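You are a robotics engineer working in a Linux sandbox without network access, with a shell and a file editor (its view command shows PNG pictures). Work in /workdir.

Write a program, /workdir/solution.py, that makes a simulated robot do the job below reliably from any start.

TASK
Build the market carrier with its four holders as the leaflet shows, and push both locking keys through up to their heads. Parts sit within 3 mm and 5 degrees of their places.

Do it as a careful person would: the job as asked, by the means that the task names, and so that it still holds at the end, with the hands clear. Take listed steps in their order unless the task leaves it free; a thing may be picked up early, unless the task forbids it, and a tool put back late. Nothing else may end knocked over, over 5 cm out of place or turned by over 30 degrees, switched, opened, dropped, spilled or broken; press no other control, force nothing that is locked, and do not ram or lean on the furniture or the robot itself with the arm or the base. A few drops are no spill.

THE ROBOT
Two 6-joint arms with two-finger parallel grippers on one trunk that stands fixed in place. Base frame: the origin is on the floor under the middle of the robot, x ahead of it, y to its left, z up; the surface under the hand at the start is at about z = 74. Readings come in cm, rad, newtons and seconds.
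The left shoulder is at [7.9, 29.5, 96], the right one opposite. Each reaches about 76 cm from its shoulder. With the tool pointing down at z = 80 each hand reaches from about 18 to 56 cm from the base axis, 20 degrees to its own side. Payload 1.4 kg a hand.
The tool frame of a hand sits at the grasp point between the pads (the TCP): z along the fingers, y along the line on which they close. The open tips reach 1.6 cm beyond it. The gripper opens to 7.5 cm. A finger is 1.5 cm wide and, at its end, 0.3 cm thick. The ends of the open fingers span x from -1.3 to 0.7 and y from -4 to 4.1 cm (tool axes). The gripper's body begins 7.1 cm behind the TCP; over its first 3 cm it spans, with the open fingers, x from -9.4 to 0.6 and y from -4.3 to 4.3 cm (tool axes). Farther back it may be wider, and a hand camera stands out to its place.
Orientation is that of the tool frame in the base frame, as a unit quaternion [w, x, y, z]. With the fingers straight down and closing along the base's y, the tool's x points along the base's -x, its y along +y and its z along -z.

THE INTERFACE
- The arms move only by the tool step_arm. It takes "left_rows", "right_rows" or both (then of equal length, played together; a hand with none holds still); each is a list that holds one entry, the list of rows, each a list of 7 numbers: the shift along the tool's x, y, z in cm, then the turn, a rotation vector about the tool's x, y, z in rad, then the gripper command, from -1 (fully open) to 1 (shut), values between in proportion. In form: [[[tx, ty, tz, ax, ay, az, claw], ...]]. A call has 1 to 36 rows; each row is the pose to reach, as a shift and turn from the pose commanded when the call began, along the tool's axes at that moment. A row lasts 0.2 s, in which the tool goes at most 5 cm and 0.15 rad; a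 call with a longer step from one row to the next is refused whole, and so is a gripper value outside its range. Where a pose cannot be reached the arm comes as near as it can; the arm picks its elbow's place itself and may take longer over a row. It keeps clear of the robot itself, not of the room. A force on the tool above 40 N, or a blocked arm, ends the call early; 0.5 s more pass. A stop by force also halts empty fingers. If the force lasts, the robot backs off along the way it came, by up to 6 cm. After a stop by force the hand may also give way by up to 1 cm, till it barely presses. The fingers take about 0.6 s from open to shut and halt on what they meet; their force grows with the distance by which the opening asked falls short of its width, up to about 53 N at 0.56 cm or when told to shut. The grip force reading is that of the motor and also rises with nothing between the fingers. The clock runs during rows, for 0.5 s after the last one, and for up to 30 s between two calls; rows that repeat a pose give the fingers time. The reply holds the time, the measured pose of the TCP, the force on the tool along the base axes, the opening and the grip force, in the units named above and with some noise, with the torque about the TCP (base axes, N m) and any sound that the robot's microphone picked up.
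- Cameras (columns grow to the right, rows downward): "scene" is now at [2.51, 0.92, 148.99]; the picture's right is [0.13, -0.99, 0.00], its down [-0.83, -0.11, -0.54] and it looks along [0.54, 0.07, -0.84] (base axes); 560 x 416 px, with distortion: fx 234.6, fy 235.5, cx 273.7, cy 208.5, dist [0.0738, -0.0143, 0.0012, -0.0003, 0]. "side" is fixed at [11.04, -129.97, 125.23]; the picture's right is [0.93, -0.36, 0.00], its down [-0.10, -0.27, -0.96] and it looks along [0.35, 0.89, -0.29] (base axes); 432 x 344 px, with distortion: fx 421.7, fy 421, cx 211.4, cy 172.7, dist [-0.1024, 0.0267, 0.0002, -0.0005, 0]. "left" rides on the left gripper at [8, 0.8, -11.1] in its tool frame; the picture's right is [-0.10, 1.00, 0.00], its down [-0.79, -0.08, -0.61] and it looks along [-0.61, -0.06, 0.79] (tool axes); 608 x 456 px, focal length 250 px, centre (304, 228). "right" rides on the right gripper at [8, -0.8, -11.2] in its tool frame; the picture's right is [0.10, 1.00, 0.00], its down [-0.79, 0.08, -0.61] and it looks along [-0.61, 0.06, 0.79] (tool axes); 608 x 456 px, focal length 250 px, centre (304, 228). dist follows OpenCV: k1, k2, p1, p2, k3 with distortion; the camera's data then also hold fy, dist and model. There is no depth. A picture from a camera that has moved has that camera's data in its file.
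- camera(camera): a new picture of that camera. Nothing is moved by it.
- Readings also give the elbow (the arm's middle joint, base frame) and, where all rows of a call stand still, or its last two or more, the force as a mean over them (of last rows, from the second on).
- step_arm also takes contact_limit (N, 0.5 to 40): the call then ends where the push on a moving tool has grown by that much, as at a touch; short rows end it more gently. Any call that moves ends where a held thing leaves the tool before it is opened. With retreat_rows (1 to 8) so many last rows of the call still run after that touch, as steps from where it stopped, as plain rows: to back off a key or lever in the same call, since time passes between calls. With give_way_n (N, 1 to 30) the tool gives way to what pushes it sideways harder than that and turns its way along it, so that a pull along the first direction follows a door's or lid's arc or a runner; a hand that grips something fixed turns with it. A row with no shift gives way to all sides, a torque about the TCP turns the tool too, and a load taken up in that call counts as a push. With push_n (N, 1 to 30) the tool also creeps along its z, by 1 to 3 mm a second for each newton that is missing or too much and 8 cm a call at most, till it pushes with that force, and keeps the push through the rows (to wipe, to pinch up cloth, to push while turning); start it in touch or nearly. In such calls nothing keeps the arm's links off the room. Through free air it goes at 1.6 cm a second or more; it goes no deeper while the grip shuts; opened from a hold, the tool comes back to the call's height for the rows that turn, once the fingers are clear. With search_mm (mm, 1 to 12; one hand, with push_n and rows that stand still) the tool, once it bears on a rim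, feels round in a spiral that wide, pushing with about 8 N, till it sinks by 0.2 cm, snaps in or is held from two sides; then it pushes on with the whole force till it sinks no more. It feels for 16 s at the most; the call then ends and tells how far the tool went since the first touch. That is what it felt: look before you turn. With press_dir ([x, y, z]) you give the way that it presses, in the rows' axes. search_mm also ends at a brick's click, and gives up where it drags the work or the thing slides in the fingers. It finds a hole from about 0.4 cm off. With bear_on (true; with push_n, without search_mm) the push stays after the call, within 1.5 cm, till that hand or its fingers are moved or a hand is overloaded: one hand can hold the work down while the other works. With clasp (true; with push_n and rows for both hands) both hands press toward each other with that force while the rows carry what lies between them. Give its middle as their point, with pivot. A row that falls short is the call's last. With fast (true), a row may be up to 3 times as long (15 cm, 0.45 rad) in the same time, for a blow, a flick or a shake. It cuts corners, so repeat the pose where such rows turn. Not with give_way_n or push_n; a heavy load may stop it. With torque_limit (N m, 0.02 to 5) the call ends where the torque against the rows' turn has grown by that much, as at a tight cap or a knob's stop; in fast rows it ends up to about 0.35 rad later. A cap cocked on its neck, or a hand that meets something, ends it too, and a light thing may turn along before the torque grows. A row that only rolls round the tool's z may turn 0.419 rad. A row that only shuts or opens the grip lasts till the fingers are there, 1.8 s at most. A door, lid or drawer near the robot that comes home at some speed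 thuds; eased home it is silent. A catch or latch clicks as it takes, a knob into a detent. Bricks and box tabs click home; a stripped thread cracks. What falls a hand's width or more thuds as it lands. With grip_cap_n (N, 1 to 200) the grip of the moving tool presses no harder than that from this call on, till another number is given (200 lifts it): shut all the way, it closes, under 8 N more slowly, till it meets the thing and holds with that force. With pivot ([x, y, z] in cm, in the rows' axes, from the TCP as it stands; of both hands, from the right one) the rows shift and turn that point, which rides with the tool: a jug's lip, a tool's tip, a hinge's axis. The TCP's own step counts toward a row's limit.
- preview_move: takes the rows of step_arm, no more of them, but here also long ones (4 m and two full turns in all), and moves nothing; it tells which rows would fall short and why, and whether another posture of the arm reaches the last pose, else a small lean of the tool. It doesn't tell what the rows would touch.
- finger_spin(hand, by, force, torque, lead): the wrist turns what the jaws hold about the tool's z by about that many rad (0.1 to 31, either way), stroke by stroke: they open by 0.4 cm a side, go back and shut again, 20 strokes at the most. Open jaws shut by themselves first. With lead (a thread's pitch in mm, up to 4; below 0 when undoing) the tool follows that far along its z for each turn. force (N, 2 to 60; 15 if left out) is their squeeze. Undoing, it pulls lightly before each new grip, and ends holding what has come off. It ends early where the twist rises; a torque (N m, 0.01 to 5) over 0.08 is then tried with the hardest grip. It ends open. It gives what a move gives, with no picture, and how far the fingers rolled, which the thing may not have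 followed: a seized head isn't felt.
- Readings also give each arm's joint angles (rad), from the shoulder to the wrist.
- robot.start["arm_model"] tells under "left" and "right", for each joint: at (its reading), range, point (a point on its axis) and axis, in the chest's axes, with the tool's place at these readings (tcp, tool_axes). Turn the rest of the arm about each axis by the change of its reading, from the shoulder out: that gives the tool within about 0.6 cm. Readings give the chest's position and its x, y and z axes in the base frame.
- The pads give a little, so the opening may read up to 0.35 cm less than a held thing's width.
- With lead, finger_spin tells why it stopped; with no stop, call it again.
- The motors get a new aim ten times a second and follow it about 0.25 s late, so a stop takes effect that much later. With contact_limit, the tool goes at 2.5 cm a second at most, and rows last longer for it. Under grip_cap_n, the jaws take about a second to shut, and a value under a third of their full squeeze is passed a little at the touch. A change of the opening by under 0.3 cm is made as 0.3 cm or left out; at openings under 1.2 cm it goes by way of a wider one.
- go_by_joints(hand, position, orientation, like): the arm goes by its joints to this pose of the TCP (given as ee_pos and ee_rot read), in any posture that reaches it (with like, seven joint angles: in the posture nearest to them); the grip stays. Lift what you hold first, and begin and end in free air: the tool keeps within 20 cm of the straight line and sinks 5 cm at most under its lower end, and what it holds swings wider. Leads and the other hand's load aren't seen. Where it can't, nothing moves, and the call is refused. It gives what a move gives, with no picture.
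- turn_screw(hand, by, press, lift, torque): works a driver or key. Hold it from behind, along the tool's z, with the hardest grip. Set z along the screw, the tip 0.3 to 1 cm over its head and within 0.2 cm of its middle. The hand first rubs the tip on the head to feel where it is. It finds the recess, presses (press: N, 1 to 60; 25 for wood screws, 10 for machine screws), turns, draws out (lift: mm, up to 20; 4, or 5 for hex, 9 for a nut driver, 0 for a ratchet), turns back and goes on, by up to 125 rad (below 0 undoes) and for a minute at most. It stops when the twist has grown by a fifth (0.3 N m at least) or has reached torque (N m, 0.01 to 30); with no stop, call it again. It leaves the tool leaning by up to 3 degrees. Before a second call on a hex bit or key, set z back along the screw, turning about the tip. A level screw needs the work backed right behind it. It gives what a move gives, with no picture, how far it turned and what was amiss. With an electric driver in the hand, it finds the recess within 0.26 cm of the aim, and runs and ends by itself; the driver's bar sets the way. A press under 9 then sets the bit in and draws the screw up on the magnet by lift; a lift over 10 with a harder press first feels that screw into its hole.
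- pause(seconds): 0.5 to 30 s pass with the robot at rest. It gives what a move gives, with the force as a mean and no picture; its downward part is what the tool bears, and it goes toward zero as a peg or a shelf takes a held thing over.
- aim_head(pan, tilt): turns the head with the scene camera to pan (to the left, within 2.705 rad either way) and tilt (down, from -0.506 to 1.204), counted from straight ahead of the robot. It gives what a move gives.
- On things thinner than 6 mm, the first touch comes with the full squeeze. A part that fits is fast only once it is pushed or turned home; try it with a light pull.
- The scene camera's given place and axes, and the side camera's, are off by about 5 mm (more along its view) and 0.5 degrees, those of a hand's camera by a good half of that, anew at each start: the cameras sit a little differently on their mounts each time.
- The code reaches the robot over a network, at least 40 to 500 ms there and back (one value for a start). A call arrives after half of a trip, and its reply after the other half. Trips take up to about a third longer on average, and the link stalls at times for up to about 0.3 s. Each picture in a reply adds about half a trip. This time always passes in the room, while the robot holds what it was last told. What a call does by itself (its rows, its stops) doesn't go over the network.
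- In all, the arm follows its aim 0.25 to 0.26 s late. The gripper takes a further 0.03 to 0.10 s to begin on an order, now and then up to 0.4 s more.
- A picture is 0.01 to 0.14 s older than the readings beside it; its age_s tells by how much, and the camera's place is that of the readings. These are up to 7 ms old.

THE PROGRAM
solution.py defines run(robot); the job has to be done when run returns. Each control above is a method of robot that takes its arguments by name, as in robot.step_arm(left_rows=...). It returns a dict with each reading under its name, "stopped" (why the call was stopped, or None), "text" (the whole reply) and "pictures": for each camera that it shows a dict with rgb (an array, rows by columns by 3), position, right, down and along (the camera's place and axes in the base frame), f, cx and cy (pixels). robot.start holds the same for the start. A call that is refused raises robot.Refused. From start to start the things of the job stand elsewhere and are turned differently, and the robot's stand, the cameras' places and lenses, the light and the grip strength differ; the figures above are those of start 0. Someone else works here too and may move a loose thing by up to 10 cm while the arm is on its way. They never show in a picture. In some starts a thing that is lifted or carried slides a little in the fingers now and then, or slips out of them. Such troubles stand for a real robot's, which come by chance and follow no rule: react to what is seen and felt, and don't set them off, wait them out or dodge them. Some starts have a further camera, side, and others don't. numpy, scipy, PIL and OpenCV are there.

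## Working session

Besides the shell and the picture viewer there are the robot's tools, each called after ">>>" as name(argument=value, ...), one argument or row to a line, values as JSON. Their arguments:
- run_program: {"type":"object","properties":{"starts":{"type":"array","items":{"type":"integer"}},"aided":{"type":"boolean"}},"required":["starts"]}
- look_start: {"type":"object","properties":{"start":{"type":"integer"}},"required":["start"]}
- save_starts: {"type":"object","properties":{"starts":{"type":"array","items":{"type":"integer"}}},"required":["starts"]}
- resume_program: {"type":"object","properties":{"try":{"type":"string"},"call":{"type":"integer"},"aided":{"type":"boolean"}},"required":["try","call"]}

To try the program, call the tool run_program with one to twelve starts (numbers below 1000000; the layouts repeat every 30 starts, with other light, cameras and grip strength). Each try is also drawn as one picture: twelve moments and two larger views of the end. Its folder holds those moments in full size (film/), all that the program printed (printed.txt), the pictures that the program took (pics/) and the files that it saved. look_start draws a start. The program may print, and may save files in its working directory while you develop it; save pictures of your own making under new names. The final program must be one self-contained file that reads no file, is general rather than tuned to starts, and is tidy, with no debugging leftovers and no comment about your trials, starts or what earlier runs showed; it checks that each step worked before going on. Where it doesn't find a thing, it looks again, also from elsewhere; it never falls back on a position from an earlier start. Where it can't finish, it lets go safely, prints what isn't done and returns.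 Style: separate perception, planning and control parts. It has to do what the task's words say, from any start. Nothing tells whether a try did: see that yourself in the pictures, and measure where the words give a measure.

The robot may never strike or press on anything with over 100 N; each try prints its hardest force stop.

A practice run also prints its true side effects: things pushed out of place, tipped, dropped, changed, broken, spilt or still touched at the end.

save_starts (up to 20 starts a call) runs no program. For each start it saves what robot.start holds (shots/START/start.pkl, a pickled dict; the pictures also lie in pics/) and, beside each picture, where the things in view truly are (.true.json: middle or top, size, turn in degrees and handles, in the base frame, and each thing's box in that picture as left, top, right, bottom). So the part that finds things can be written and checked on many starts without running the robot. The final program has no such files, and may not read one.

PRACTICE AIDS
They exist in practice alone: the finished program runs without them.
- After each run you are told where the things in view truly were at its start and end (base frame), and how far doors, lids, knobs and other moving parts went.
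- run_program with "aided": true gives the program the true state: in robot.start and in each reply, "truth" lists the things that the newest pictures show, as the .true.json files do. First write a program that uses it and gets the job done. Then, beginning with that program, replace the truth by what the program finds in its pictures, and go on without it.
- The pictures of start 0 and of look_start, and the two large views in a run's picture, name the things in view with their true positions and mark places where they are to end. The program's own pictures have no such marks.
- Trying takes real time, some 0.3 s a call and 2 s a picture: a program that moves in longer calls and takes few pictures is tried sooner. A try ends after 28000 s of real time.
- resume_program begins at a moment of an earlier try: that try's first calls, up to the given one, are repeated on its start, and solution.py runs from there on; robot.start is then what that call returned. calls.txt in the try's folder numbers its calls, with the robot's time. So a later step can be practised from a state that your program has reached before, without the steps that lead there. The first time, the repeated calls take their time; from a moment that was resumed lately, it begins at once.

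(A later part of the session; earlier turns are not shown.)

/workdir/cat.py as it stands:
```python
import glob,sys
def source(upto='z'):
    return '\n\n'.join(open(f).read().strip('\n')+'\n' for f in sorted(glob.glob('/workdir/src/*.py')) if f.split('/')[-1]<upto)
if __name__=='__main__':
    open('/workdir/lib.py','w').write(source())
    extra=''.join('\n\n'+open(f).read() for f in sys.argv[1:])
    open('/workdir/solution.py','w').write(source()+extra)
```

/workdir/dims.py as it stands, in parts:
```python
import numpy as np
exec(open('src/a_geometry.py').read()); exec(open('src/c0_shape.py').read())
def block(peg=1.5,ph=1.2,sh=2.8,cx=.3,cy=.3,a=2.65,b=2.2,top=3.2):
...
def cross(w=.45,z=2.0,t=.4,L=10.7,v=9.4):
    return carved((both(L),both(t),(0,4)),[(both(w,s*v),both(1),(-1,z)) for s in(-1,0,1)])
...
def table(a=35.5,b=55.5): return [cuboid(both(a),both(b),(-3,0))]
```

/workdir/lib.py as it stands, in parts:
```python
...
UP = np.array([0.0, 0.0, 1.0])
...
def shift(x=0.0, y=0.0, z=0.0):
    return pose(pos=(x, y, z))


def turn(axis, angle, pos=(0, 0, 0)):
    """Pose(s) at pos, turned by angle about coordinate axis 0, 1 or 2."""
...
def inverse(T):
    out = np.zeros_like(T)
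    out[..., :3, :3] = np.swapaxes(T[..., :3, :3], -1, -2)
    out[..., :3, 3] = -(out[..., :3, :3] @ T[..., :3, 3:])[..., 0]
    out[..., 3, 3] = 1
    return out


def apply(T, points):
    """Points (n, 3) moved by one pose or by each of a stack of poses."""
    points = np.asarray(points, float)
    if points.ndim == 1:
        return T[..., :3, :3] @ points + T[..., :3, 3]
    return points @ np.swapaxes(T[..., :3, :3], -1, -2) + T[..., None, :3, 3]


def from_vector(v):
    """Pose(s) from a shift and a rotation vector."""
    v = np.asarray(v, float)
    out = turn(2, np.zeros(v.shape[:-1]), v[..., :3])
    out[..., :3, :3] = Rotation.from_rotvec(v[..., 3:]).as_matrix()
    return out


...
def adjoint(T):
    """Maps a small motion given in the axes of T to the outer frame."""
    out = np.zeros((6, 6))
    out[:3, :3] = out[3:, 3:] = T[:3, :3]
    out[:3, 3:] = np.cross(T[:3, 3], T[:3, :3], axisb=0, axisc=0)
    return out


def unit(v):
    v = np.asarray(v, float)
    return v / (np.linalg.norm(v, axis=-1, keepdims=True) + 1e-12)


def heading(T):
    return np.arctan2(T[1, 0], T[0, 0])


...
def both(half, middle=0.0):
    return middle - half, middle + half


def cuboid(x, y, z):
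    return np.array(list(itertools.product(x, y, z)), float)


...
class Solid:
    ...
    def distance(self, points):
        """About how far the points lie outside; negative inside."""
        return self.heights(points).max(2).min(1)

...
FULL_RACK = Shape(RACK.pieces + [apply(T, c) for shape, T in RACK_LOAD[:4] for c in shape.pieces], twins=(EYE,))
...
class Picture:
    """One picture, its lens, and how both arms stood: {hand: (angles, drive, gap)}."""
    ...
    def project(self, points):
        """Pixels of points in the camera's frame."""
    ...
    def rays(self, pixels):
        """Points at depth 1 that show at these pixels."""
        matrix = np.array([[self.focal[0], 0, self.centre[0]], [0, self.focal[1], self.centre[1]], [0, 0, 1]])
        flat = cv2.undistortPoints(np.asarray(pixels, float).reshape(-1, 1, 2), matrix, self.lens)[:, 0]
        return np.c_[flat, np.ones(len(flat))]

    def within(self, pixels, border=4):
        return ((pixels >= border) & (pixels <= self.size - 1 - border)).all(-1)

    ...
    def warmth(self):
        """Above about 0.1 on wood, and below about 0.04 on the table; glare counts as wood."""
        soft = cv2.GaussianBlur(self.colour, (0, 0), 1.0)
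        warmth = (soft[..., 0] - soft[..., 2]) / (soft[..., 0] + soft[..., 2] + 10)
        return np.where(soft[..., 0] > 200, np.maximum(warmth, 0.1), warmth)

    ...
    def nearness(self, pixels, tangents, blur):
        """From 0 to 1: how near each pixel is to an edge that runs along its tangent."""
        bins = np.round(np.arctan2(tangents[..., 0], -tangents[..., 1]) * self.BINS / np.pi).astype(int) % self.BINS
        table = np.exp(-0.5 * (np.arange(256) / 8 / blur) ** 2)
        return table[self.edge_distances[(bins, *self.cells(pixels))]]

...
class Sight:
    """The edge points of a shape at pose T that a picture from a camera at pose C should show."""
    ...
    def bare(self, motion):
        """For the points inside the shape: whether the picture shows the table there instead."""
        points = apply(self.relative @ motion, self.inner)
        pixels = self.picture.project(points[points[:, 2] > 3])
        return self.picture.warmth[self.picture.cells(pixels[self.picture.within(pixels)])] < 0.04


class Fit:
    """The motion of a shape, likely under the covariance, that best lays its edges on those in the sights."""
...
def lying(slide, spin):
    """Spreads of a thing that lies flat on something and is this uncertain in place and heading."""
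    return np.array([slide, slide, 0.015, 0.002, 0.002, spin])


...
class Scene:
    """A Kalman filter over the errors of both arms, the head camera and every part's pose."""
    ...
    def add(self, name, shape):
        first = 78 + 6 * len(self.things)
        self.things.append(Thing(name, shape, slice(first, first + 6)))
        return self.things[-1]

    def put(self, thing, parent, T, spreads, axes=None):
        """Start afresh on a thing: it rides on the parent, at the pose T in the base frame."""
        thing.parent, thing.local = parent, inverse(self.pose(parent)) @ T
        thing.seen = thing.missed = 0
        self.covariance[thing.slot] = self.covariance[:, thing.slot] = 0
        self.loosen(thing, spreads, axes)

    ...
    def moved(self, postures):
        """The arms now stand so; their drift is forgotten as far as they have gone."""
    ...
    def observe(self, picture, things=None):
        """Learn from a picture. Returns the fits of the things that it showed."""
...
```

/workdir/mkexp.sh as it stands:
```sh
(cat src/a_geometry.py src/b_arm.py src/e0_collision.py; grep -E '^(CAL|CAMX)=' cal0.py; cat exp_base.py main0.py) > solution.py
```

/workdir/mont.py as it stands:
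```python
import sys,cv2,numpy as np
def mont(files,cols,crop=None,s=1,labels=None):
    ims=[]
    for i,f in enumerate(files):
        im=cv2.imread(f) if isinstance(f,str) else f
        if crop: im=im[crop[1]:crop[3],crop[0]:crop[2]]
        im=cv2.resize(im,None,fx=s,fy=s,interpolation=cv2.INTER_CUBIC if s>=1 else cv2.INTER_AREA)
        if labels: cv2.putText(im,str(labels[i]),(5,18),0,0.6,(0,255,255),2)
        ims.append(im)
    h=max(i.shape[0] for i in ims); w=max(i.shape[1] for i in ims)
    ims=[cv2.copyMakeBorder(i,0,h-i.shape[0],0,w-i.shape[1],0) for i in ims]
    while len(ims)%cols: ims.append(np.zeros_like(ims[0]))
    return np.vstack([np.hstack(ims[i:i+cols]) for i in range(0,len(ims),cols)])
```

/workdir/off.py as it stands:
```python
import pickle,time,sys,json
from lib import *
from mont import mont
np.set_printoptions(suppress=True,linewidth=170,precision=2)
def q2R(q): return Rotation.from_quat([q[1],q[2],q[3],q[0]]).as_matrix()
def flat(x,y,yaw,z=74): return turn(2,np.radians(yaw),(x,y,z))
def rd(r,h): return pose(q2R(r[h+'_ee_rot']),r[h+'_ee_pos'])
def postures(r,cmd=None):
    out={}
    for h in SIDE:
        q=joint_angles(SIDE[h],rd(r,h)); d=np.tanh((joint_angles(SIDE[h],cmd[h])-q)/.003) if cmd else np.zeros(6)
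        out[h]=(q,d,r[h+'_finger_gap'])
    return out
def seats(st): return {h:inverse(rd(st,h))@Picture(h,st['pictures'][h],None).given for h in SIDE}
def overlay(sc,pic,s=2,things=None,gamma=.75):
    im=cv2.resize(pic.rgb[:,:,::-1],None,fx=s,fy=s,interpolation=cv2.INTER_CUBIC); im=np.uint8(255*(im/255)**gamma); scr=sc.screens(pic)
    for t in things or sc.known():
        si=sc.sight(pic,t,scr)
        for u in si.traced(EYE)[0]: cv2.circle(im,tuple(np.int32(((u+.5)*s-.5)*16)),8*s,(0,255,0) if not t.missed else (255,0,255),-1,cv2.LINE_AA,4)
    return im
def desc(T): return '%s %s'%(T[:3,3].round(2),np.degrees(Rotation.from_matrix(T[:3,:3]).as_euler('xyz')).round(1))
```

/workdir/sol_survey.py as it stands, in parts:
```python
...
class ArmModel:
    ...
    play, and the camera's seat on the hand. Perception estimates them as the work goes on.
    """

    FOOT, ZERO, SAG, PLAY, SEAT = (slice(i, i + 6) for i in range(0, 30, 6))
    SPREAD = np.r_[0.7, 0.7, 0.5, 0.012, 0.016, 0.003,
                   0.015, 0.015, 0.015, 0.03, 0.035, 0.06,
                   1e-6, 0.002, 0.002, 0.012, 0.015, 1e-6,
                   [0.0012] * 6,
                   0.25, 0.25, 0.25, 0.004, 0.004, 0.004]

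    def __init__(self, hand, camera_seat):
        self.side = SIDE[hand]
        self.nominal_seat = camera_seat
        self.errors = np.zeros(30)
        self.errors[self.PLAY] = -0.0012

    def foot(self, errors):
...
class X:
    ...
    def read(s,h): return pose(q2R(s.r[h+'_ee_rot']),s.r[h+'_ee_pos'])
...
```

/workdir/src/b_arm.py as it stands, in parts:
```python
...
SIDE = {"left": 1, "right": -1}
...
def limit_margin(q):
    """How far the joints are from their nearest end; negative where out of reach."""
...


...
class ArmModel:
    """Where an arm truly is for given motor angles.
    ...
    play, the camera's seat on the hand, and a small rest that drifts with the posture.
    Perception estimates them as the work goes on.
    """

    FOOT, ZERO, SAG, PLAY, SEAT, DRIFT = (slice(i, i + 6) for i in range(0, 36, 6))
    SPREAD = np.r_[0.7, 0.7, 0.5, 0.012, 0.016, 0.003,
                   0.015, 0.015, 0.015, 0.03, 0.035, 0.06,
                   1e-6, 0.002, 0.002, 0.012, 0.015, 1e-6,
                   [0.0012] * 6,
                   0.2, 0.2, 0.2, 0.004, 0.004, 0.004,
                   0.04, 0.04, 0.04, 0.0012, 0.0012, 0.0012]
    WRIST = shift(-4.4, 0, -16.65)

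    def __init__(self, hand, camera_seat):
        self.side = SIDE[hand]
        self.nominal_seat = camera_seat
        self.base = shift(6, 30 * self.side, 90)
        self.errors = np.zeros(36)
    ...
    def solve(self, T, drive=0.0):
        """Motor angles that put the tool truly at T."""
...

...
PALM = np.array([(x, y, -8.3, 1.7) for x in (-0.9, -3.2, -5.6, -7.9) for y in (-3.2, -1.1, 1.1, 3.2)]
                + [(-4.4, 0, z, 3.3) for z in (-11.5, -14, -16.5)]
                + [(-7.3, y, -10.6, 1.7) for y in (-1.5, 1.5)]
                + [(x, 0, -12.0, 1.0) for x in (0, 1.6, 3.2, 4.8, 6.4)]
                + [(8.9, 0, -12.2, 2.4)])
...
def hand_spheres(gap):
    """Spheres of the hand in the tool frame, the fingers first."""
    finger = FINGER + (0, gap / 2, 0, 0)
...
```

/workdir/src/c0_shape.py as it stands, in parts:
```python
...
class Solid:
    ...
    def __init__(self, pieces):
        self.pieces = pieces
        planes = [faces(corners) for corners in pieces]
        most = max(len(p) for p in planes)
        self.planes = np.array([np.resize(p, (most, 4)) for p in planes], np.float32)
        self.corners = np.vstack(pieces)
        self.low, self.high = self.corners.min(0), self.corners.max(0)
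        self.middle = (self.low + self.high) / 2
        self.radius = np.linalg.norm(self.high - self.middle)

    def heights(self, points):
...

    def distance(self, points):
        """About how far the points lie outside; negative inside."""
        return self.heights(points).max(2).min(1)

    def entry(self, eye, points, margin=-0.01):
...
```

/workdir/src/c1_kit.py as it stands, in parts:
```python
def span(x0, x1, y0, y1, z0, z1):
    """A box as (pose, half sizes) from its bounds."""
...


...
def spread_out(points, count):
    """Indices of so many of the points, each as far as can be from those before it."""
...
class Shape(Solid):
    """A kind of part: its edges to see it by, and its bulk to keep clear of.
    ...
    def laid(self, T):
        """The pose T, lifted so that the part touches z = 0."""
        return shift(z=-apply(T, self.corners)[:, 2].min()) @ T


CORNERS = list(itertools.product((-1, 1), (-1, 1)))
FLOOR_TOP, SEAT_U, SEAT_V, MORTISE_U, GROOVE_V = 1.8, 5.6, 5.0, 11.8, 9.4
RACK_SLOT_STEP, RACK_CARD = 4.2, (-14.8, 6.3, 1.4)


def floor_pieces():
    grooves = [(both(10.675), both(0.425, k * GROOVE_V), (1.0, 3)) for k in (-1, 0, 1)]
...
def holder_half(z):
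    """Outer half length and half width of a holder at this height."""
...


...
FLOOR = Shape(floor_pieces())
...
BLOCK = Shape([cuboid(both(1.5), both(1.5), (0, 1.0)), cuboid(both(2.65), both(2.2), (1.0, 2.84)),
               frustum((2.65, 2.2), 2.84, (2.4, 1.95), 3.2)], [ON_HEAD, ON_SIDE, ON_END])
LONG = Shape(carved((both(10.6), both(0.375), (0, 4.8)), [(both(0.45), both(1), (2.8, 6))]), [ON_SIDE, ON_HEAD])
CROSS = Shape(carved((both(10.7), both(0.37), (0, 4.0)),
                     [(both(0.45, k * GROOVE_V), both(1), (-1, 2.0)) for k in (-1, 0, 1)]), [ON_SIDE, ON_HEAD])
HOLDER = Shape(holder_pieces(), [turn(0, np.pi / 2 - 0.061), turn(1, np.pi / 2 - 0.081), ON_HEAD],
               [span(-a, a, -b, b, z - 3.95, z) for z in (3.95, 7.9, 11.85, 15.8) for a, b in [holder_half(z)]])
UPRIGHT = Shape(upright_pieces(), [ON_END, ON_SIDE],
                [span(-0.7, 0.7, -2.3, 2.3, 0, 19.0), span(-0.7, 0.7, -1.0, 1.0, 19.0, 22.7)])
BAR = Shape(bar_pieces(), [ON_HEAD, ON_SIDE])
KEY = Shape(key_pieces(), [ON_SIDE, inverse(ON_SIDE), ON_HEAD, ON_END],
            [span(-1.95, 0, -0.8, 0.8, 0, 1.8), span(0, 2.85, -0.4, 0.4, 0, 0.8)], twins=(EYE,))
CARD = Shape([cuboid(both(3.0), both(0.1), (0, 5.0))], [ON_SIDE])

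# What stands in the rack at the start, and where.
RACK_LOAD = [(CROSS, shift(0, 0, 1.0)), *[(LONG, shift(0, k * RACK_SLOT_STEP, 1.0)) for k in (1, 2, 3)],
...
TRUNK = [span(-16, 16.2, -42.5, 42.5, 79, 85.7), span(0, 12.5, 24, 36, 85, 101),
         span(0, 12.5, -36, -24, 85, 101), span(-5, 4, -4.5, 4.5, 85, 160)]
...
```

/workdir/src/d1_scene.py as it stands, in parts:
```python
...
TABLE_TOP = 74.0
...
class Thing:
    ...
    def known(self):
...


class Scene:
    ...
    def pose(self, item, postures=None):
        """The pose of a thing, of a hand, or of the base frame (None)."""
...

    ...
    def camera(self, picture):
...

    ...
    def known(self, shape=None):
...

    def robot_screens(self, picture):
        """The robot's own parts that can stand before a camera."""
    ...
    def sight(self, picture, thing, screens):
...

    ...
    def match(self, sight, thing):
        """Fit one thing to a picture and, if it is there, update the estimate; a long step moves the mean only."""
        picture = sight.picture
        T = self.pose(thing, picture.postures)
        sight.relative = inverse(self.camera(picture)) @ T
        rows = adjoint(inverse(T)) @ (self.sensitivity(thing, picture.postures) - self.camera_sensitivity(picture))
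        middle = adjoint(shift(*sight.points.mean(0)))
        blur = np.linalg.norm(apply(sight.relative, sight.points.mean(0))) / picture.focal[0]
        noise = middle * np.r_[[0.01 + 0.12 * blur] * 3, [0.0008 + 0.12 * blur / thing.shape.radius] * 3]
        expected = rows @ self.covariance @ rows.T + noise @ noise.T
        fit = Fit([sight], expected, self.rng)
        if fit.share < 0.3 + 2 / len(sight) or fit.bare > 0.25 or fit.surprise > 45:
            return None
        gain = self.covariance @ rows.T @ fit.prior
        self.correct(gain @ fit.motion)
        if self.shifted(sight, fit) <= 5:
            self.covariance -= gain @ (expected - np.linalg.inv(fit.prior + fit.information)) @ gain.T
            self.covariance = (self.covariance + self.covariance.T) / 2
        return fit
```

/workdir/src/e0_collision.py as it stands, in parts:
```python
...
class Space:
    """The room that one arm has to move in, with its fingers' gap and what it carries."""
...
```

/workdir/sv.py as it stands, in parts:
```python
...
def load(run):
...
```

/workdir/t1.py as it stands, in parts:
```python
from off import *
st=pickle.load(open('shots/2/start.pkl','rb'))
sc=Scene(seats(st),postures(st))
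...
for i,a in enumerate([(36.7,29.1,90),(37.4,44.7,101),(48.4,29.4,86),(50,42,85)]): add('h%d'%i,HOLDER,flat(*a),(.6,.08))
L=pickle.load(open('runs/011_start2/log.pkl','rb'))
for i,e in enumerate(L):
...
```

```bash
cd /workdir; python3 - <<'E'
s=open('src/c1_kit.py').read()
s=s.replace('''# What stands in the rack''','''TABLE_HALF = np.array([35.0, 55.0])
TABLE = Shape([cuboid(*map(both, TABLE_HALF), (-0.3, 0))])
LEAFLET = Shape([np.vstack([cuboid((x, x + 0.15), both(21.2), [z]) for x, z in ((0, 0.35), (15.1, 26.55))])],
                boxes=[(turn(1, 0.523, (7.9, 0, 13.3)), np.array([1.0, 22.0, 16.0])), span(5, 19, -22, 22, 0, 9)])

# What stands in the rack''')
open('src/c1_kit.py','w').write(s)
s=open('src/d1_scene.py').read()
s=s.replace("fit.share < 0.3 + 2 / len(sight)","fit.share < 0.42 + 2 / len(sight)")
open('src/d1_scene.py','w').write(s)
s=open('src/b_arm.py').read()
s=s.replace("0.2, 0.2, 0.2, 0.004, 0.004, 0.004","0.25, 0.25, 0.25, 0.004, 0.004, 0.004").replace("[0.0012] * 6,","[0.001] * 6,")
open('src/b_arm.py','w').write(s)
E
cat > src/d2_finder.py <<'E'
# ======================================================================================
# Perception: finding parts whose places aren't known
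# ======================================================================================

class Outlook:
    """A picture made ready for a search: how deep it sees, and where it shows nothing but table."""

    CELL, FAR = 4, 160.0

    def __init__(self, scene, picture):
        self.picture, self.pose = picture, scene.camera(picture)
        self.screens = [s for group in scene.screens(picture).values() for s in group]
        grid = np.stack(np.meshgrid(*[np.arange(self.CELL / 2, n + self.CELL / 2, self.CELL) for n in picture.size]), -1)
        self.ends = apply(self.pose, picture.rays(grid) * self.FAR)
        self.depth = np.full(grid.shape[:2], self.FAR)
        self.cover(scene.robot_screens(picture))
        robot = cv2.dilate(np.uint8(self.depth < self.FAR), np.ones((3, 3)))
        robot = np.kron(robot, np.ones((self.CELL, self.CELL)))[:picture.size[1], :picture.size[0]] > 0
        self.bareness = cv2.distanceTransform(np.uint8((picture.warmth < 0.045) & ~robot), cv2.DIST_L2, 3)
        self.cover([(t.shape, scene.pose(t, picture.postures), 0.1) for t in scene.known()])

    def cover(self, screens):
        for solid, T, margin in screens:
            back = inverse(T)
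            entry = solid.entry(apply(back, self.pose[:3, 3]), apply(back, self.ends), margin)
            self.depth = np.minimum(self.depth, entry.reshape(self.depth.shape) * self.FAR)

    def locate(self, points):
        """Pixels and depths of points in the base frame, and whether the picture has them in sight."""
        local = apply(inverse(self.pose), points.reshape(-1, 3)).reshape(points.shape)
        pixels = self.picture.project(local)
        framed = self.picture.within(pixels) & (local[..., 2] > 3)
        rows, columns = self.picture.cells(pixels)
        return pixels, local[..., 2], framed, framed & (local[..., 2] < self.depth[rows // self.CELL, columns // self.CELL])


@functools.cache
def template(shape):
    """Some edge points of a shape, directions to see it from, and which points show from each."""
    chosen = spread_out(shape.edges, int(30 + 6 * shape.radius))
    sides = unit(np.random.default_rng(0).normal(size=(2000, 3)))
    sides = sides[spread_out(sides, 120)]
    shown = np.array([np.isinf(shape.entry(shape.middle + 60 * side, shape.edges[chosen])) for side in sides])
    return shape.edges[chosen], shape.directions[chosen], sides, shown


class Finder:
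    """Searches some pictures for parts: by colour first, then by edges, then by a close fit."""

    STEP = 0.6

    def __init__(self, scene, pictures):
        self.scene = scene
        self.outlooks = [Outlook(scene, picture) for picture in pictures]

    def admit(self, thing):
        """A thing that has just been found hides what is behind it."""
        screens = [(thing.shape, self.scene.pose(thing), -0.01)]
        for outlook in self.outlooks:
            outlook.cover(screens)
            outlook.screens += screens

    def wooden(self, points, slack):
        """For each point: whether no picture speaks against wood there, and how many speak for it."""
        framed, against, support = np.zeros((3, len(points)))
        for outlook in self.outlooks:
            pixels, deep, inside, shown = outlook.locate(points)
            cells = outlook.picture.cells(pixels)
            framed += inside
            against += inside & (outlook.bareness[cells] > 1 + slack * outlook.picture.focal[0] / np.maximum(deep, 3))
            support += shown & (outlook.picture.warmth[cells] > 0.08)
        return against <= framed // 5, support

    def candidates(self, shape, rest, bounds, level):
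        """Poses of the resting shape within the bounds that the pictures' colours allow."""
        core = apply(rest, shape.inner[0])
        rest = shift(-core[0], -core[1], level) @ rest
        grid = np.stack(np.meshgrid(*[np.arange(a, b, self.STEP) for a, b in bounds], [0.0]), -1).reshape(-1, 3)
        grid = grid[self.wooden(grid + apply(rest, shape.inner[0]), 0.5)[0]]
        for thing in self.scene.known():
            inside = thing.shape.distance(apply(inverse(self.scene.pose(thing)), grid + apply(rest, shape.inner[0]))) < 0
            grid = grid[~inside]
        reach = np.linalg.norm(apply(rest, shape.corners)[:, :2], axis=1).max()
        headings = turn(2, np.linspace(0, 2 * np.pi, int(2 * np.pi * reach / 0.9) + 1, endpoint=False)) @ rest
        at, heading_index = np.indices((len(grid), len(headings))).reshape(2, -1)
        support = np.zeros(len(at))
        for point in shape.inner[1:10]:
            allowed, more = self.wooden(grid[at] + apply(headings, point)[heading_index], 0.7)
            at, heading_index, support = at[allowed], heading_index[allowed], (support + more)[allowed]
        best = np.argsort(-support)[:min(40000, (support >= 5).sum())]
        poses = headings[heading_index[best]]
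        poses[:, :3, 3] += grid[at[best]]
        return poses

    def likeness(self, shape, poses, every):
        points, directions, sides, shown = template(shape)
        out = np.zeros(len(poses))
        for i in range(0, len(poses), 2000):
            T = poses[i:i + 2000]
            here, beyond = apply(T, points[::every]), apply(T, (points + 0.1 * directions)[::every])
            for outlook in self.outlooks:
                pixels, deep, _, in_sight = outlook.locate(here)
                tangents = outlook.locate(beyond)[0] - pixels
                side = (apply(inverse(T), outlook.pose[:3, 3]) - shape.middle) @ sides.T
                near = outlook.picture.nearness(pixels, tangents, 2.0)
                out[i:i + 2000] += ((near - 0.35) * in_sight * shown[side.argmax(1), ::every]).sum(1)
        return out

    def fit(self, shape, T, spreads):
        """The close fit of the shape near T, with these spreads along the base's axes: (pose, fit)."""
        sights = [s for o in self.outlooks for s in [Sight(o.picture, o.pose, shape, T, o.screens)] if len(s) >= 6]
        if not sights:
            return T, None
        rows = adjoint(inverse(T) @ shift(*apply(T, shape.middle))) * spreads
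        fit = Fit(sights, rows @ rows.T, self.scene.rng)
        return T @ from_vector(fit.motion), fit

    def overlaps(self, shape, T):
        return any(t.shape.distance(apply(inverse(self.scene.pose(t)) @ T, shape.inner)).min() < -0.15
                   for t in self.scene.known())

    def find(self, shape, bounds, rests, level=TABLE_TOP):
        """Yields poses at which the pictures show the shape, the clearest first; admit each before the next."""
        poses = np.vstack([self.candidates(shape, rest, bounds, level) for rest in rests])
        poses = poses[np.argsort(-self.likeness(shape, poses, 3))[:3000]]
        while len(poses):
            merit = self.likeness(shape, poses, 1)
            ranked, found = poses[np.argsort(-merit)[:(merit > 0).sum()]], []
            for _ in range(6):
                if len(ranked):
                    T, fit = self.fit(shape, ranked[0], np.array([0.35, 0.35, 0.08, 0.01, 0.01, 0.5 / shape.radius]))
                    if fit and fit.count >= 30 and fit.share > 0.55 and fit.bare < 0.15 and not self.overlaps(shape, T):
                        found.append((fit.hits - 0.5 * fit.count, T))
                    ranked = ranked[mismatch(shape, ranked, ranked[0]) > 1.3]
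            if not found:
                return
            T = max(found, key=lambda item: item[0])[1]
            yield T
            poses = poses[np.linalg.norm(apply(poses, shape.middle) - apply(T, shape.middle), axis=1) > 1.5]


def mismatch(shape, poses, T):
    """How far the shape's corners at the pose(s) lie from those at T or at its twin."""
    corners = cuboid(*np.c_[shape.low, shape.high])
    return np.min([np.linalg.norm(apply(poses, corners) - apply(T @ twin, corners), axis=-1).max(-1)
                   for twin in shape.twins], 0)
E
cat > src/e1_grasps.py <<'E'
# ======================================================================================
# Planning: ways to hold the parts
# ======================================================================================

PAD_MIDDLE = np.array([-0.25, 0.0, 0.8])
X_AXIS, Y_AXIS = np.eye(3)[:2]


class Grasps:
    """Tool poses in a part's frame, with the width that the fingers meet and a cost for each."""

    def __init__(self, shape, pinches):
        """Each pinch is (point between the pads, closing direction, width, cost)."""
        poses, widths, costs = [], [], []
        rolls = turn(1, np.arange(24) * np.pi / 12) @ shift(*-PAD_MIDDLE)
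        for (point, direction, width, cost), way in itertools.product(pinches, (-1, 1)):
            y = way * unit(direction)
            x = unit(np.cross(y, X_AXIS if abs(y[2]) > 0.9 else UP))
            tools = pose(np.c_[x, y, np.cross(x, y)], point) @ rolls
            spheres = hand_spheres(width + 0.3)[::2]
            gaps = shape.distance(apply(tools, spheres[:, :3]).reshape(-1, 3)).reshape(len(tools), -1) - spheres[:, 3]
            clear = (gaps.min(1) > 0.05) & (gaps[:, -len(PALM) // 2:].min(1) > 0.8)
            poses += list(tools[clear])
            widths += [width] * clear.sum()
            costs += [cost] * clear.sum()
        self.poses, self.widths, self.costs = np.array(poses), np.array(widths), np.array(costs)


def holder_pinches():
    out = []
    for axis, side, along in itertools.product((0, 1), (-1, 1), (-0.7, 0, 0.7)):
        point, normal = np.array([along, along, 13.2]), np.array([0, 0, -(0.081, 0.061)[axis]])
        point[axis], normal[axis] = side * (holder_half(13.2)[axis] - 0.355), side
        out.append((point, normal, 0.71, 0.15 * abs(along)))
    return out


@functools.cache
def grasps(shape):
    return Grasps(shape, {
        FLOOR: [((u, side * 10.31, 2.05), Y_AXIS, 0.97, 0.3 * abs(u)) for u in (-4, -2, 0, 2, 4) for side in (-1, 1)],
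        BLOCK: [((0, 0, z), axis, width, cost + 2 * (z - 2.1)) for z in (2.1, 2.45)
                for axis, width, cost in ((Y_AXIS, 4.4, 0), (X_AXIS, 5.3, 0.1))] + [((0, 0, 1.6), UP, 3.2, 1)],
        LONG: [((k * x, 0, z), Y_AXIS, 0.75, 0.1 * x + cost) for k in (-1, 1) for x in (1.6, 3, 5, 7, 9)
               for z, cost in ((3.7, 0), (1.2, 0.5))] + [((x, 0, 2.4), UP, 4.8, 1) for x in (-6, -2, 2, 6)],
        CROSS: [((x, 0, z), Y_AXIS, 0.74, 0.1 * abs(x) + cost) for x in (-6.5, -4.5, -2.6, 2.6, 4.5, 6.5)
                for z, cost in ((3.0, 0), (1.0, 0.5))] + [((x, 0, 2.0), UP, 4.0, 1) for x in (-6, -2, 2, 6)],
        HOLDER: holder_pinches(),
        UPRIGHT: [((0, y, z), axis, width, 0.05 * abs(z - 13) + cost) for z in (6, 9, 12, 15, 17.8)
                  for y, axis, width, cost in ((0, Y_AXIS, 4.6, 0), (0, X_AXIS, 1.4, 0), (-1.2, X_AXIS, 1.4, 0.1),
                                               (1.2, X_AXIS, 1.4, 0.1))]
                 + [((0, 0, 20.6), Y_AXIS, 2.0, 0.6), ((0, 0, 20.0), X_AXIS, 1.4, 0.6)],
        BAR: [((x, 0, z), Y_AXIS, 3.4, 0.12 * abs(x) + z - 1.1) for x in np.arange(-8, 9, 2) for z in (1.1, 1.35)]
             + [((x, 0, 0.8), UP, 1.6, 1) for x in (-8, -5, 5, 8)],
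        KEY: [((x, 0, z), Y_AXIS, 1.6, z - 1.1) for x in (-1.0, -1.4) for z in (1.1, 1.4)]
             + [((-1.0, 0, 0.9), UP, 1.8, 1), ((1.6, 0, 0.4), Y_AXIS, 0.8, 1.5), ((1.6, 0, 0.4), UP, 0.8, 1.5)],
        CARD: [((x, 0, z), Y_AXIS, 0.2, 0.2 * abs(x) + 0.2 * (z - 2.8)) for x in (-1.8, 0, 1.8) for z in (2.8, 3.9)]
              + [((0, 0, 2.5), UP, 5.0, 2), ((0, 0, 2.5), X_AXIS, 6.0, 2)],
    }[shape])
E
python3 cat.py; cat > rs.py <<'E'
from off import *
st=pickle.load(open('shots/2/start.pkl','rb')); se=seats(st); M={h:ArmModel(h,se[h]) for h in SIDE}
steps=[(BLOCK,shift(i*SEAT_U,j*SEAT_V,.8)) for i,j in CORNERS]+[(LONG,shift(0,k*GROOVE_V,1)) for k in(1,0,-1)]+[(CROSS,turn(2,np.pi/2,(0,0,1.8)))]
steps+=[(HOLDER,shift(i*SEAT_U,j*SEAT_V,1.8)) for j in(1,-1) for i in(1,-1)]+[(UPRIGHT,shift(i*MORTISE_U,0,.58)) for i in(1,-1)]+[(BAR,shift(0,0,19.58))]
steps+=[(KEY,turn(2,a)@shift(11.1,0,21.2)) for a in(0,np.pi)]+[(CARD,shift(0,0,20.2))]
names='b b b b Lf Lm Ln X h h h h U U bar k k card'.split()
for sh in dict(steps): print(len(grasps(sh).poses),end=' ')
print(); print('      ',' '.join('%6s'%n for n in names))
for x,y,a in [(38,0,0),(42,0,0),(45,0,0),(48,0,0),(51,0,0),(54,0,0),(58,0,0),(45,7,0),(48,7,0),(51,7,0),(48,-6,0),(48,0,25),(51,0,25),(54,0,25),(54,0,45),(51,0,45)]:
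    F=flat(x,y,-90+a); boxes=[span(0,100,-60,60,60,74),(F@FLOOR.boxes[0][0],FLOOR.boxes[0][1])]; row=[]
    for sh,P in steps:
        G=grasps(sh); best=(0,0)
        n=0
        for h in SIDE:
            Ts=F@P@G.poses; ok=(Ts[:,2,2]<.1)&(G.costs<1.01)
            up=shift(-3.3) if sh is KEY else shift(z={BAR:4.5,HOLDER:5}.get(sh,2.5))
            m=np.minimum(limit_margin(M[h].solve(Ts)),limit_margin(M[h].solve(F@P@up@G.poses)))
            for w in set(G.widths):
                k=ok&(m>.05)&(G.widths==w)
                if k.any():
                    g=Space(M[h],boxes,TRUNK,w+.9).gaps(M[h].solve(Ts[k]),1.); mm=m[k][g>.25]; n+=(mm>.15).sum()
                    if len(mm): best=max(best,(mm.max(),0))
        row.append('%2d/%-3d'%(min(99,best[0]*100),n)); boxes+=[(F@P@T,hf) for T,hf in sh.boxes]
    print('%2d%3d%3d'%(x,y,a),' '.join(row))
E
time python3 rs.py
```

```text
48 662 448 112 510 550 258 382 
            b      b      b      b     Lf     Lm     Ln      X      h      h      h      h      U      U    bar      k      k   card
38  0  0 74/4   52/2   74/4   52/2   86/76  99/94  99/102 99/34  99/58  93/33  99/57  85/34  90/34  90/34  69/68  85/14  85/14  70/26 
42  0  0 67/4   38/2   67/4   38/2   82/64  98/90  99/100 99/40  99/43  99/24  99/56  87/34  69/33  69/33  60/58  72/15  72/15  61/26 
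45  0  0 60/4   11/0   60/4   11/0   71/56  89/80  99/96  99/36  99/37  99/21  99/53  88/31  62/33  62/33  57/50  51/14  51/14  59/16 
48  0  0 52/2    8/0   52/2    8/0   54/36  86/76  99/92  99/32  99/23  99/13  99/48  93/28  54/31  54/31  56/32  51/12  51/12  58/14 
51  0  0 42/2    0/0   42/2    0/0    6/0   82/66  99/90  99/26  99/19  99/13  99/39  99/22  54/30  54/30  55/30  49/10  49/10  57/4  
54  0  0 27/1    0/0   27/1    0/0    0/0   73/54  90/82  99/20  99/12  85/8   99/36  99/21  59/29  59/29  36/12  36/6   36/6   31/4  
58  0  0  8/0    0/0    8/0    0/0    0/0   49/30  85/74  99/14  99/4   54/1   99/23  99/13  65/18  65/18   5/0   21/1   21/1    0/0  
45  7  0 72/2   43/3   50/4    0/0   71/57  93/88  99/105 99/34  99/34  99/24  99/50  91/31  75/19  57/26  65/47  63/12  38/16  68/21 
48  7  0 65/2   26/2   41/4    0/0   54/36  89/80  99/100 99/29  99/29  99/24  99/47  91/30  66/17  50/26  63/33  57/8   31/13  66/16 
51  7  0 57/3   22/1   26/1    0/0    0/0   83/72  99/95  99/25  99/20  99/15  99/44  89/25  55/19  50/20  60/15  56/8   23/8   50/6  
48 -6  0 37/4    0/0   64/2   19/2   54/35  88/78  99/98  99/30  99/29  99/16  99/44  99/28  53/29  65/26  62/31  35/14  56/8   65/16 
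48  0 25 54/5   14/0   53/3    0/0   99/21  99/89  99/135 99/35  99/17  99/24  99/51  99/35  28/2   99/15  91/22  36/2   98/7   94/11 
51  0 25 43/4    0/0   45/2    0/0   96/17  99/26  99/130 99/27  99/11  99/20  99/41  99/33  33/1   97/16  89/20   0/0   94/6   91/7  
54  0 25 28/2    0/0   30/2    0/0   90/13  99/21  99/127 99/18  99/9   99/14  99/17  99/26  39/1   96/16  87/16   0/0   87/5   89/7  
54  0 45 39/4   22/1   19/1    0/0   99/18  99/23  99/113 99/11  97/7   99/22  99/26  99/34  54/1   99/15  99/18   0/0   99/3   99/7  
51  0 45 47/5   29/2   24/2    0/0   99/22  99/26  99/123 99/14  99/12  99/28  99/33  99/54  46/1   98/15  99/20   0/0   99/4   99/9  
real	0m2.400s
user	0m2.272s
sys	0m0.182s
```

```bash
cd /workdir; python3 - <<'E'
s=open('src/c0_shape.py').read()
s=s.replace('''        return self.heights(points).max(2).min(1)
''','''        beyond = np.maximum(self.bounds[:, 0] - points[:, None], points[:, None] - self.bounds[:, 1])
        from_bounds = np.linalg.norm(np.maximum(beyond, 0), axis=2) + np.minimum(beyond.max(2), 0)
        return np.maximum(self.heights(points).max(2), from_bounds).min(1)
''').replace('''        self.corners = np.vstack(pieces)
''','''        self.bounds = np.array([(corners.min(0), corners.max(0)) for corners in pieces])
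        self.corners = np.vstack(pieces)
''')
open('src/c0_shape.py','w').write(s)
E
python3 cat.py; python3 rs.py | head -12
cat > t3.py <<'E'
from off import *
st=pickle.load(open('shots/2/start.pkl','rb'))
sc=Scene(seats(st),postures(st))
L=pickle.load(open('runs/011_start2/log.pkl','rb'))
pics=[Picture(e['cam'],e['pic'],postures(e['r'],e['cmd'])) for e in L]
t0=time.time(); F=Finder(sc,pics[:1]); print(time.time()-t0)
T=next(F.find(FLOOR,((30,70),(-20,20)),FLOOR.rests)); print(desc(T),time.time()-t0)
fl=sc.add('floor',FLOOR); sc.put(fl,None,T,lying(1,.03))
for p in pics: sc.moved(p.postures); f=sc.observe(p)
F=Finder(sc,[pics[i] for i in(0,4,5,6,10,14,17,18,21,26,27,28,31)]); print(time.time()-t0)
T,f=F.fit(TABLE,shift(*sc.pose(fl)[:3,3]+(8,0,0)),np.array([2,2,.1,.002,.002,.005])); print('table',desc(T),f.share,f.count,time.time()-t0); c=T[:2,3]
T,f=F.fit(LEAFLET,shift(*sc.pose(fl)[:3,3]+(17,0,0)),np.array([3,6,.3,.005,.02,.12])); print('leaflet',desc(T),f.share,f.count,time.time()-t0)
for n,sh,k in (('rack',FULL_RACK,1),('holder',HOLDER,4),('up',UPRIGHT,2),('bar',BAR,1),('block',BLOCK,4),('key',KEY,2)):
    for i,T in enumerate(F.find(sh,np.c_[c-TABLE_HALF,c+TABLE_HALF],sh.rests[:1])):
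        f=F.fit(sh,T,lying(.1,.01))[1]; print(n,desc(T),f.count,f.share.round(2),f.bare.round(2),round(time.time()-t0,1),'EXTRA'*(i>=k))
        if i>=k: break
        t=sc.add(n,sh); sc.put(t,None,T,lying(.2,.02)); F.admit(t)
E
python3 t3.py
```

```text
240 692 484 112 622 578 300 384 
            b      b      b      b     Lf     Lm     Ln      X      h      h      h      h      U      U    bar      k      k   card
38  0  0 99/18  99/18  99/17  99/17  86/76  99/94  99/102 99/34  99/58  93/33  99/57  85/34  90/59  90/59  69/74  85/14  85/14  70/26 
42  0  0 99/22  99/16  99/21  99/15  82/64  98/90  99/100 99/40  99/43  99/24  99/56  87/34  99/57  99/57  60/68  72/15  72/15  61/26 
45  0  0 99/21  99/12  99/20  99/11  71/56  89/80  99/96  99/36  99/37  99/21  99/53  88/31  99/56  99/56  59/60  51/14  51/14  59/16 
48  0  0 99/18  99/12  99/17  99/11  54/36  86/76  99/92  99/32  99/23  99/13  99/48  93/28  99/50  99/50  58/42  51/12  51/12  58/14 
51  0  0 99/18  99/8   99/17  99/8    6/0   82/66  99/90  99/26  99/19  99/13  99/39  99/22  99/47  99/47  57/40  49/10  49/10  57/4  
54  0  0 99/14  98/4   99/13  98/4    0/0   73/54  90/82  99/20  99/12  85/8   99/36  99/21  99/43  99/43  36/22  36/6   36/6   31/4  
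58  0  0 99/12  71/1   99/11  71/1    0/0   49/30  85/74  99/14  99/4   54/1   99/23  99/13  99/26  99/26  18/2   21/1   21/1    0/0  
45  7  0 99/20  99/17  99/19  99/10  71/57  93/88  99/105 99/34  99/34  99/24  99/50  91/31  99/39  97/43  68/55  63/12  38/16  68/21 
48  7  0 97/20  99/14  99/19  99/7   54/36  89/80  99/100 99/29  99/29  99/24  99/47  91/30  99/36  99/40  66/41  57/8   31/13  66/16 
51  7  0 99/19  99/11  99/13  99/5    0/0   83/72  99/95  99/25  99/20  99/15  99/44  89/25  99/37  99/31  60/22  56/8   23/8   50/6  
0.023142337799072266
[41.52  7.94 73.94] [ -0.9  -0.2 -93. ] 1.1149775981903076
4.203986644744873
table [49.27  6.38 73.92] [0.  0.7 0.1] 0.5890211575717781 1177 4.458153009414673
leaflet [56.54 12.31 73.83] [-0.5  1.4 -3.1] 0.6560319239346936 696 4.633402585983276
rack [ 37.47 -25.77  74.01] [-0.2  0.9  0.2] 2934 0.73 0.0 25.5 
up [ 50.38 -40.35  74.01] [  -1.4   -0.4 -132.6] 300 0.76 0.0 46.1 
up [ 53.97 -29.17  73.81] [ 1.4 -0.2 98.4] 416 0.7 0.0 47.0 
key [57.91 -0.36 74.17] [  -0.1    0.4 -100.6] 327 0.56 0.0 72.8 
```

```bash
cd /workdir; python3 - <<'E'
s=open('src/c1_kit.py').read()
s=s.replace('''        return shift(z=-apply(T, self.corners)[:, 2].min()) @ T
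''','''        return shift(z=-apply(T, self.corners)[:, 2].min()) @ T

    def at_rest(self, T, level):
        """The pose nearest to T in which the part rests on a surface at this height."""
        rest = max((r @ twin for r in self.rests for twin in self.twins), key=lambda r: r[2, :3] @ T[2, :3])
        out = turn(2, heading(T @ inverse(rest)), (0, 0, level)) @ rest
        out[:2, 3] += (apply(T, self.middle) - apply(out, self.middle))[:2]
        return out
''')
open('src/c1_kit.py','w').write(s)
s=open('t3.py').read()
s=s.replace("sc.put(fl,None,T,","sc.put(fl,None,FLOOR.at_rest(T,74),").replace("sc.put(t,None,T,","sc.put(t,None,sh.at_rest(T,74),")
open('t3.py','w').write(s)
E
python3 cat.py; python3 -m cProfile -s tottime t3.py | head -42 | cut -c1-150
```

```text
0.02532649040222168
[41.52  7.94 73.94] [ -0.9  -0.2 -93. ] 1.1096994876861572
4.165989875793457
table [49.59  6.33 74.14] [0.2 0.  0.1] 0.5778931606180084 1220 4.436993360519409
leaflet [56.8  12.36 74.09] [-0.5  0.6 -3.2] 0.6224660123372996 699 4.62758207321167
rack [ 37.69 -25.75  73.97] [-0.3  0.   0.3] 2943 0.79 0.0 25.5 
up [ 54.2  -29.1   74.05] [ 0.4 -0.2 98.1] 413 0.76 0.0 46.5 
up [ 50.59 -40.21  74.12] [  -0.7    0.2 -132.6] 298 0.76 0.0 47.4 
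         2963486 function calls (2947691 primitive calls) in 77.168 seconds

   Ordered by: internal time

   ncalls  tottime  percall  cumtime  percall filename:lineno(function)
    18408   15.334    0.001   15.604    0.001 lib.py:546(project)
   146988   12.823    0.000   12.823    0.000 {method 'reduce' of 'numpy.ufunc' objects}
       70    7.628    0.109   41.345    0.591 lib.py:991(wooden)
     4422    7.581    0.002   47.087    0.011 lib.py:956(locate)
    32904    7.117    0.000    7.117    0.000 _methods.py:98(_clip)
    57668    6.801    0.000    6.865    0.000 lib.py:56(apply)
     9910    3.749    0.000   13.202    0.001 lib.py:563(within)
     3249    2.495    0.001    5.379    0.002 lib.py:598(nearness)
     8926    1.540    0.000    9.956    0.001 lib.py:566(cells)
    26612    1.338    0.000    1.338    0.000 {method 'astype' of 'numpy.ndarray' objects}
      506    1.166    0.002    3.597    0.007 lib.py:326(distance)
    18168    1.134    0.000    2.091    0.000 lib.py:332(entry)
        7    1.042    0.149   43.280    6.183 lib.py:1002(candidates)
      216    0.730    0.003    0.730    0.003 lib.py:103(wrap)
       17    0.726    0.043   22.256    1.309 lib.py:1023(likeness)
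    11214    0.672    0.000    0.672    0.000 {remap}
     2790    0.444    0.000    1.404    0.001 lib.py:604(edge_offsets)
    25249    0.427    0.000    0.622    0.000 lib.py:48(inverse)
     9940    0.338    0.000    0.449    0.000 lib.py:323(heights)
      230    0.301    0.001    0.301    0.001 {distanceTransform}
    34936    0.267    0.000    1.239    0.000 _linalg.py:2623(norm)
       27    0.231    0.009    1.713    0.063 lib.py:582(edge_distances)
     8780    0.227    0.000    0.227    0.000 {method 'argmax' of 'numpy.ndarray' objects}
     2752    0.168    0.000    0.172    0.000 shape_base.py:380(stack)
     1029    0.153    0.000    1.981    0.002 lib.py:621(hidden)
    25622    0.116    0.000    0.137    0.000 numeric.py:98(zeros_like)
     7257    0.090    0.000    0.148    0.000 lib.py:64(from_vector)
       13    0.080    0.006    2.901    0.223 lib.py:347(creases)
   102316    0.070    0.000    7.351    0.000 fromnumeric.py:51(_wrapfunc)
```

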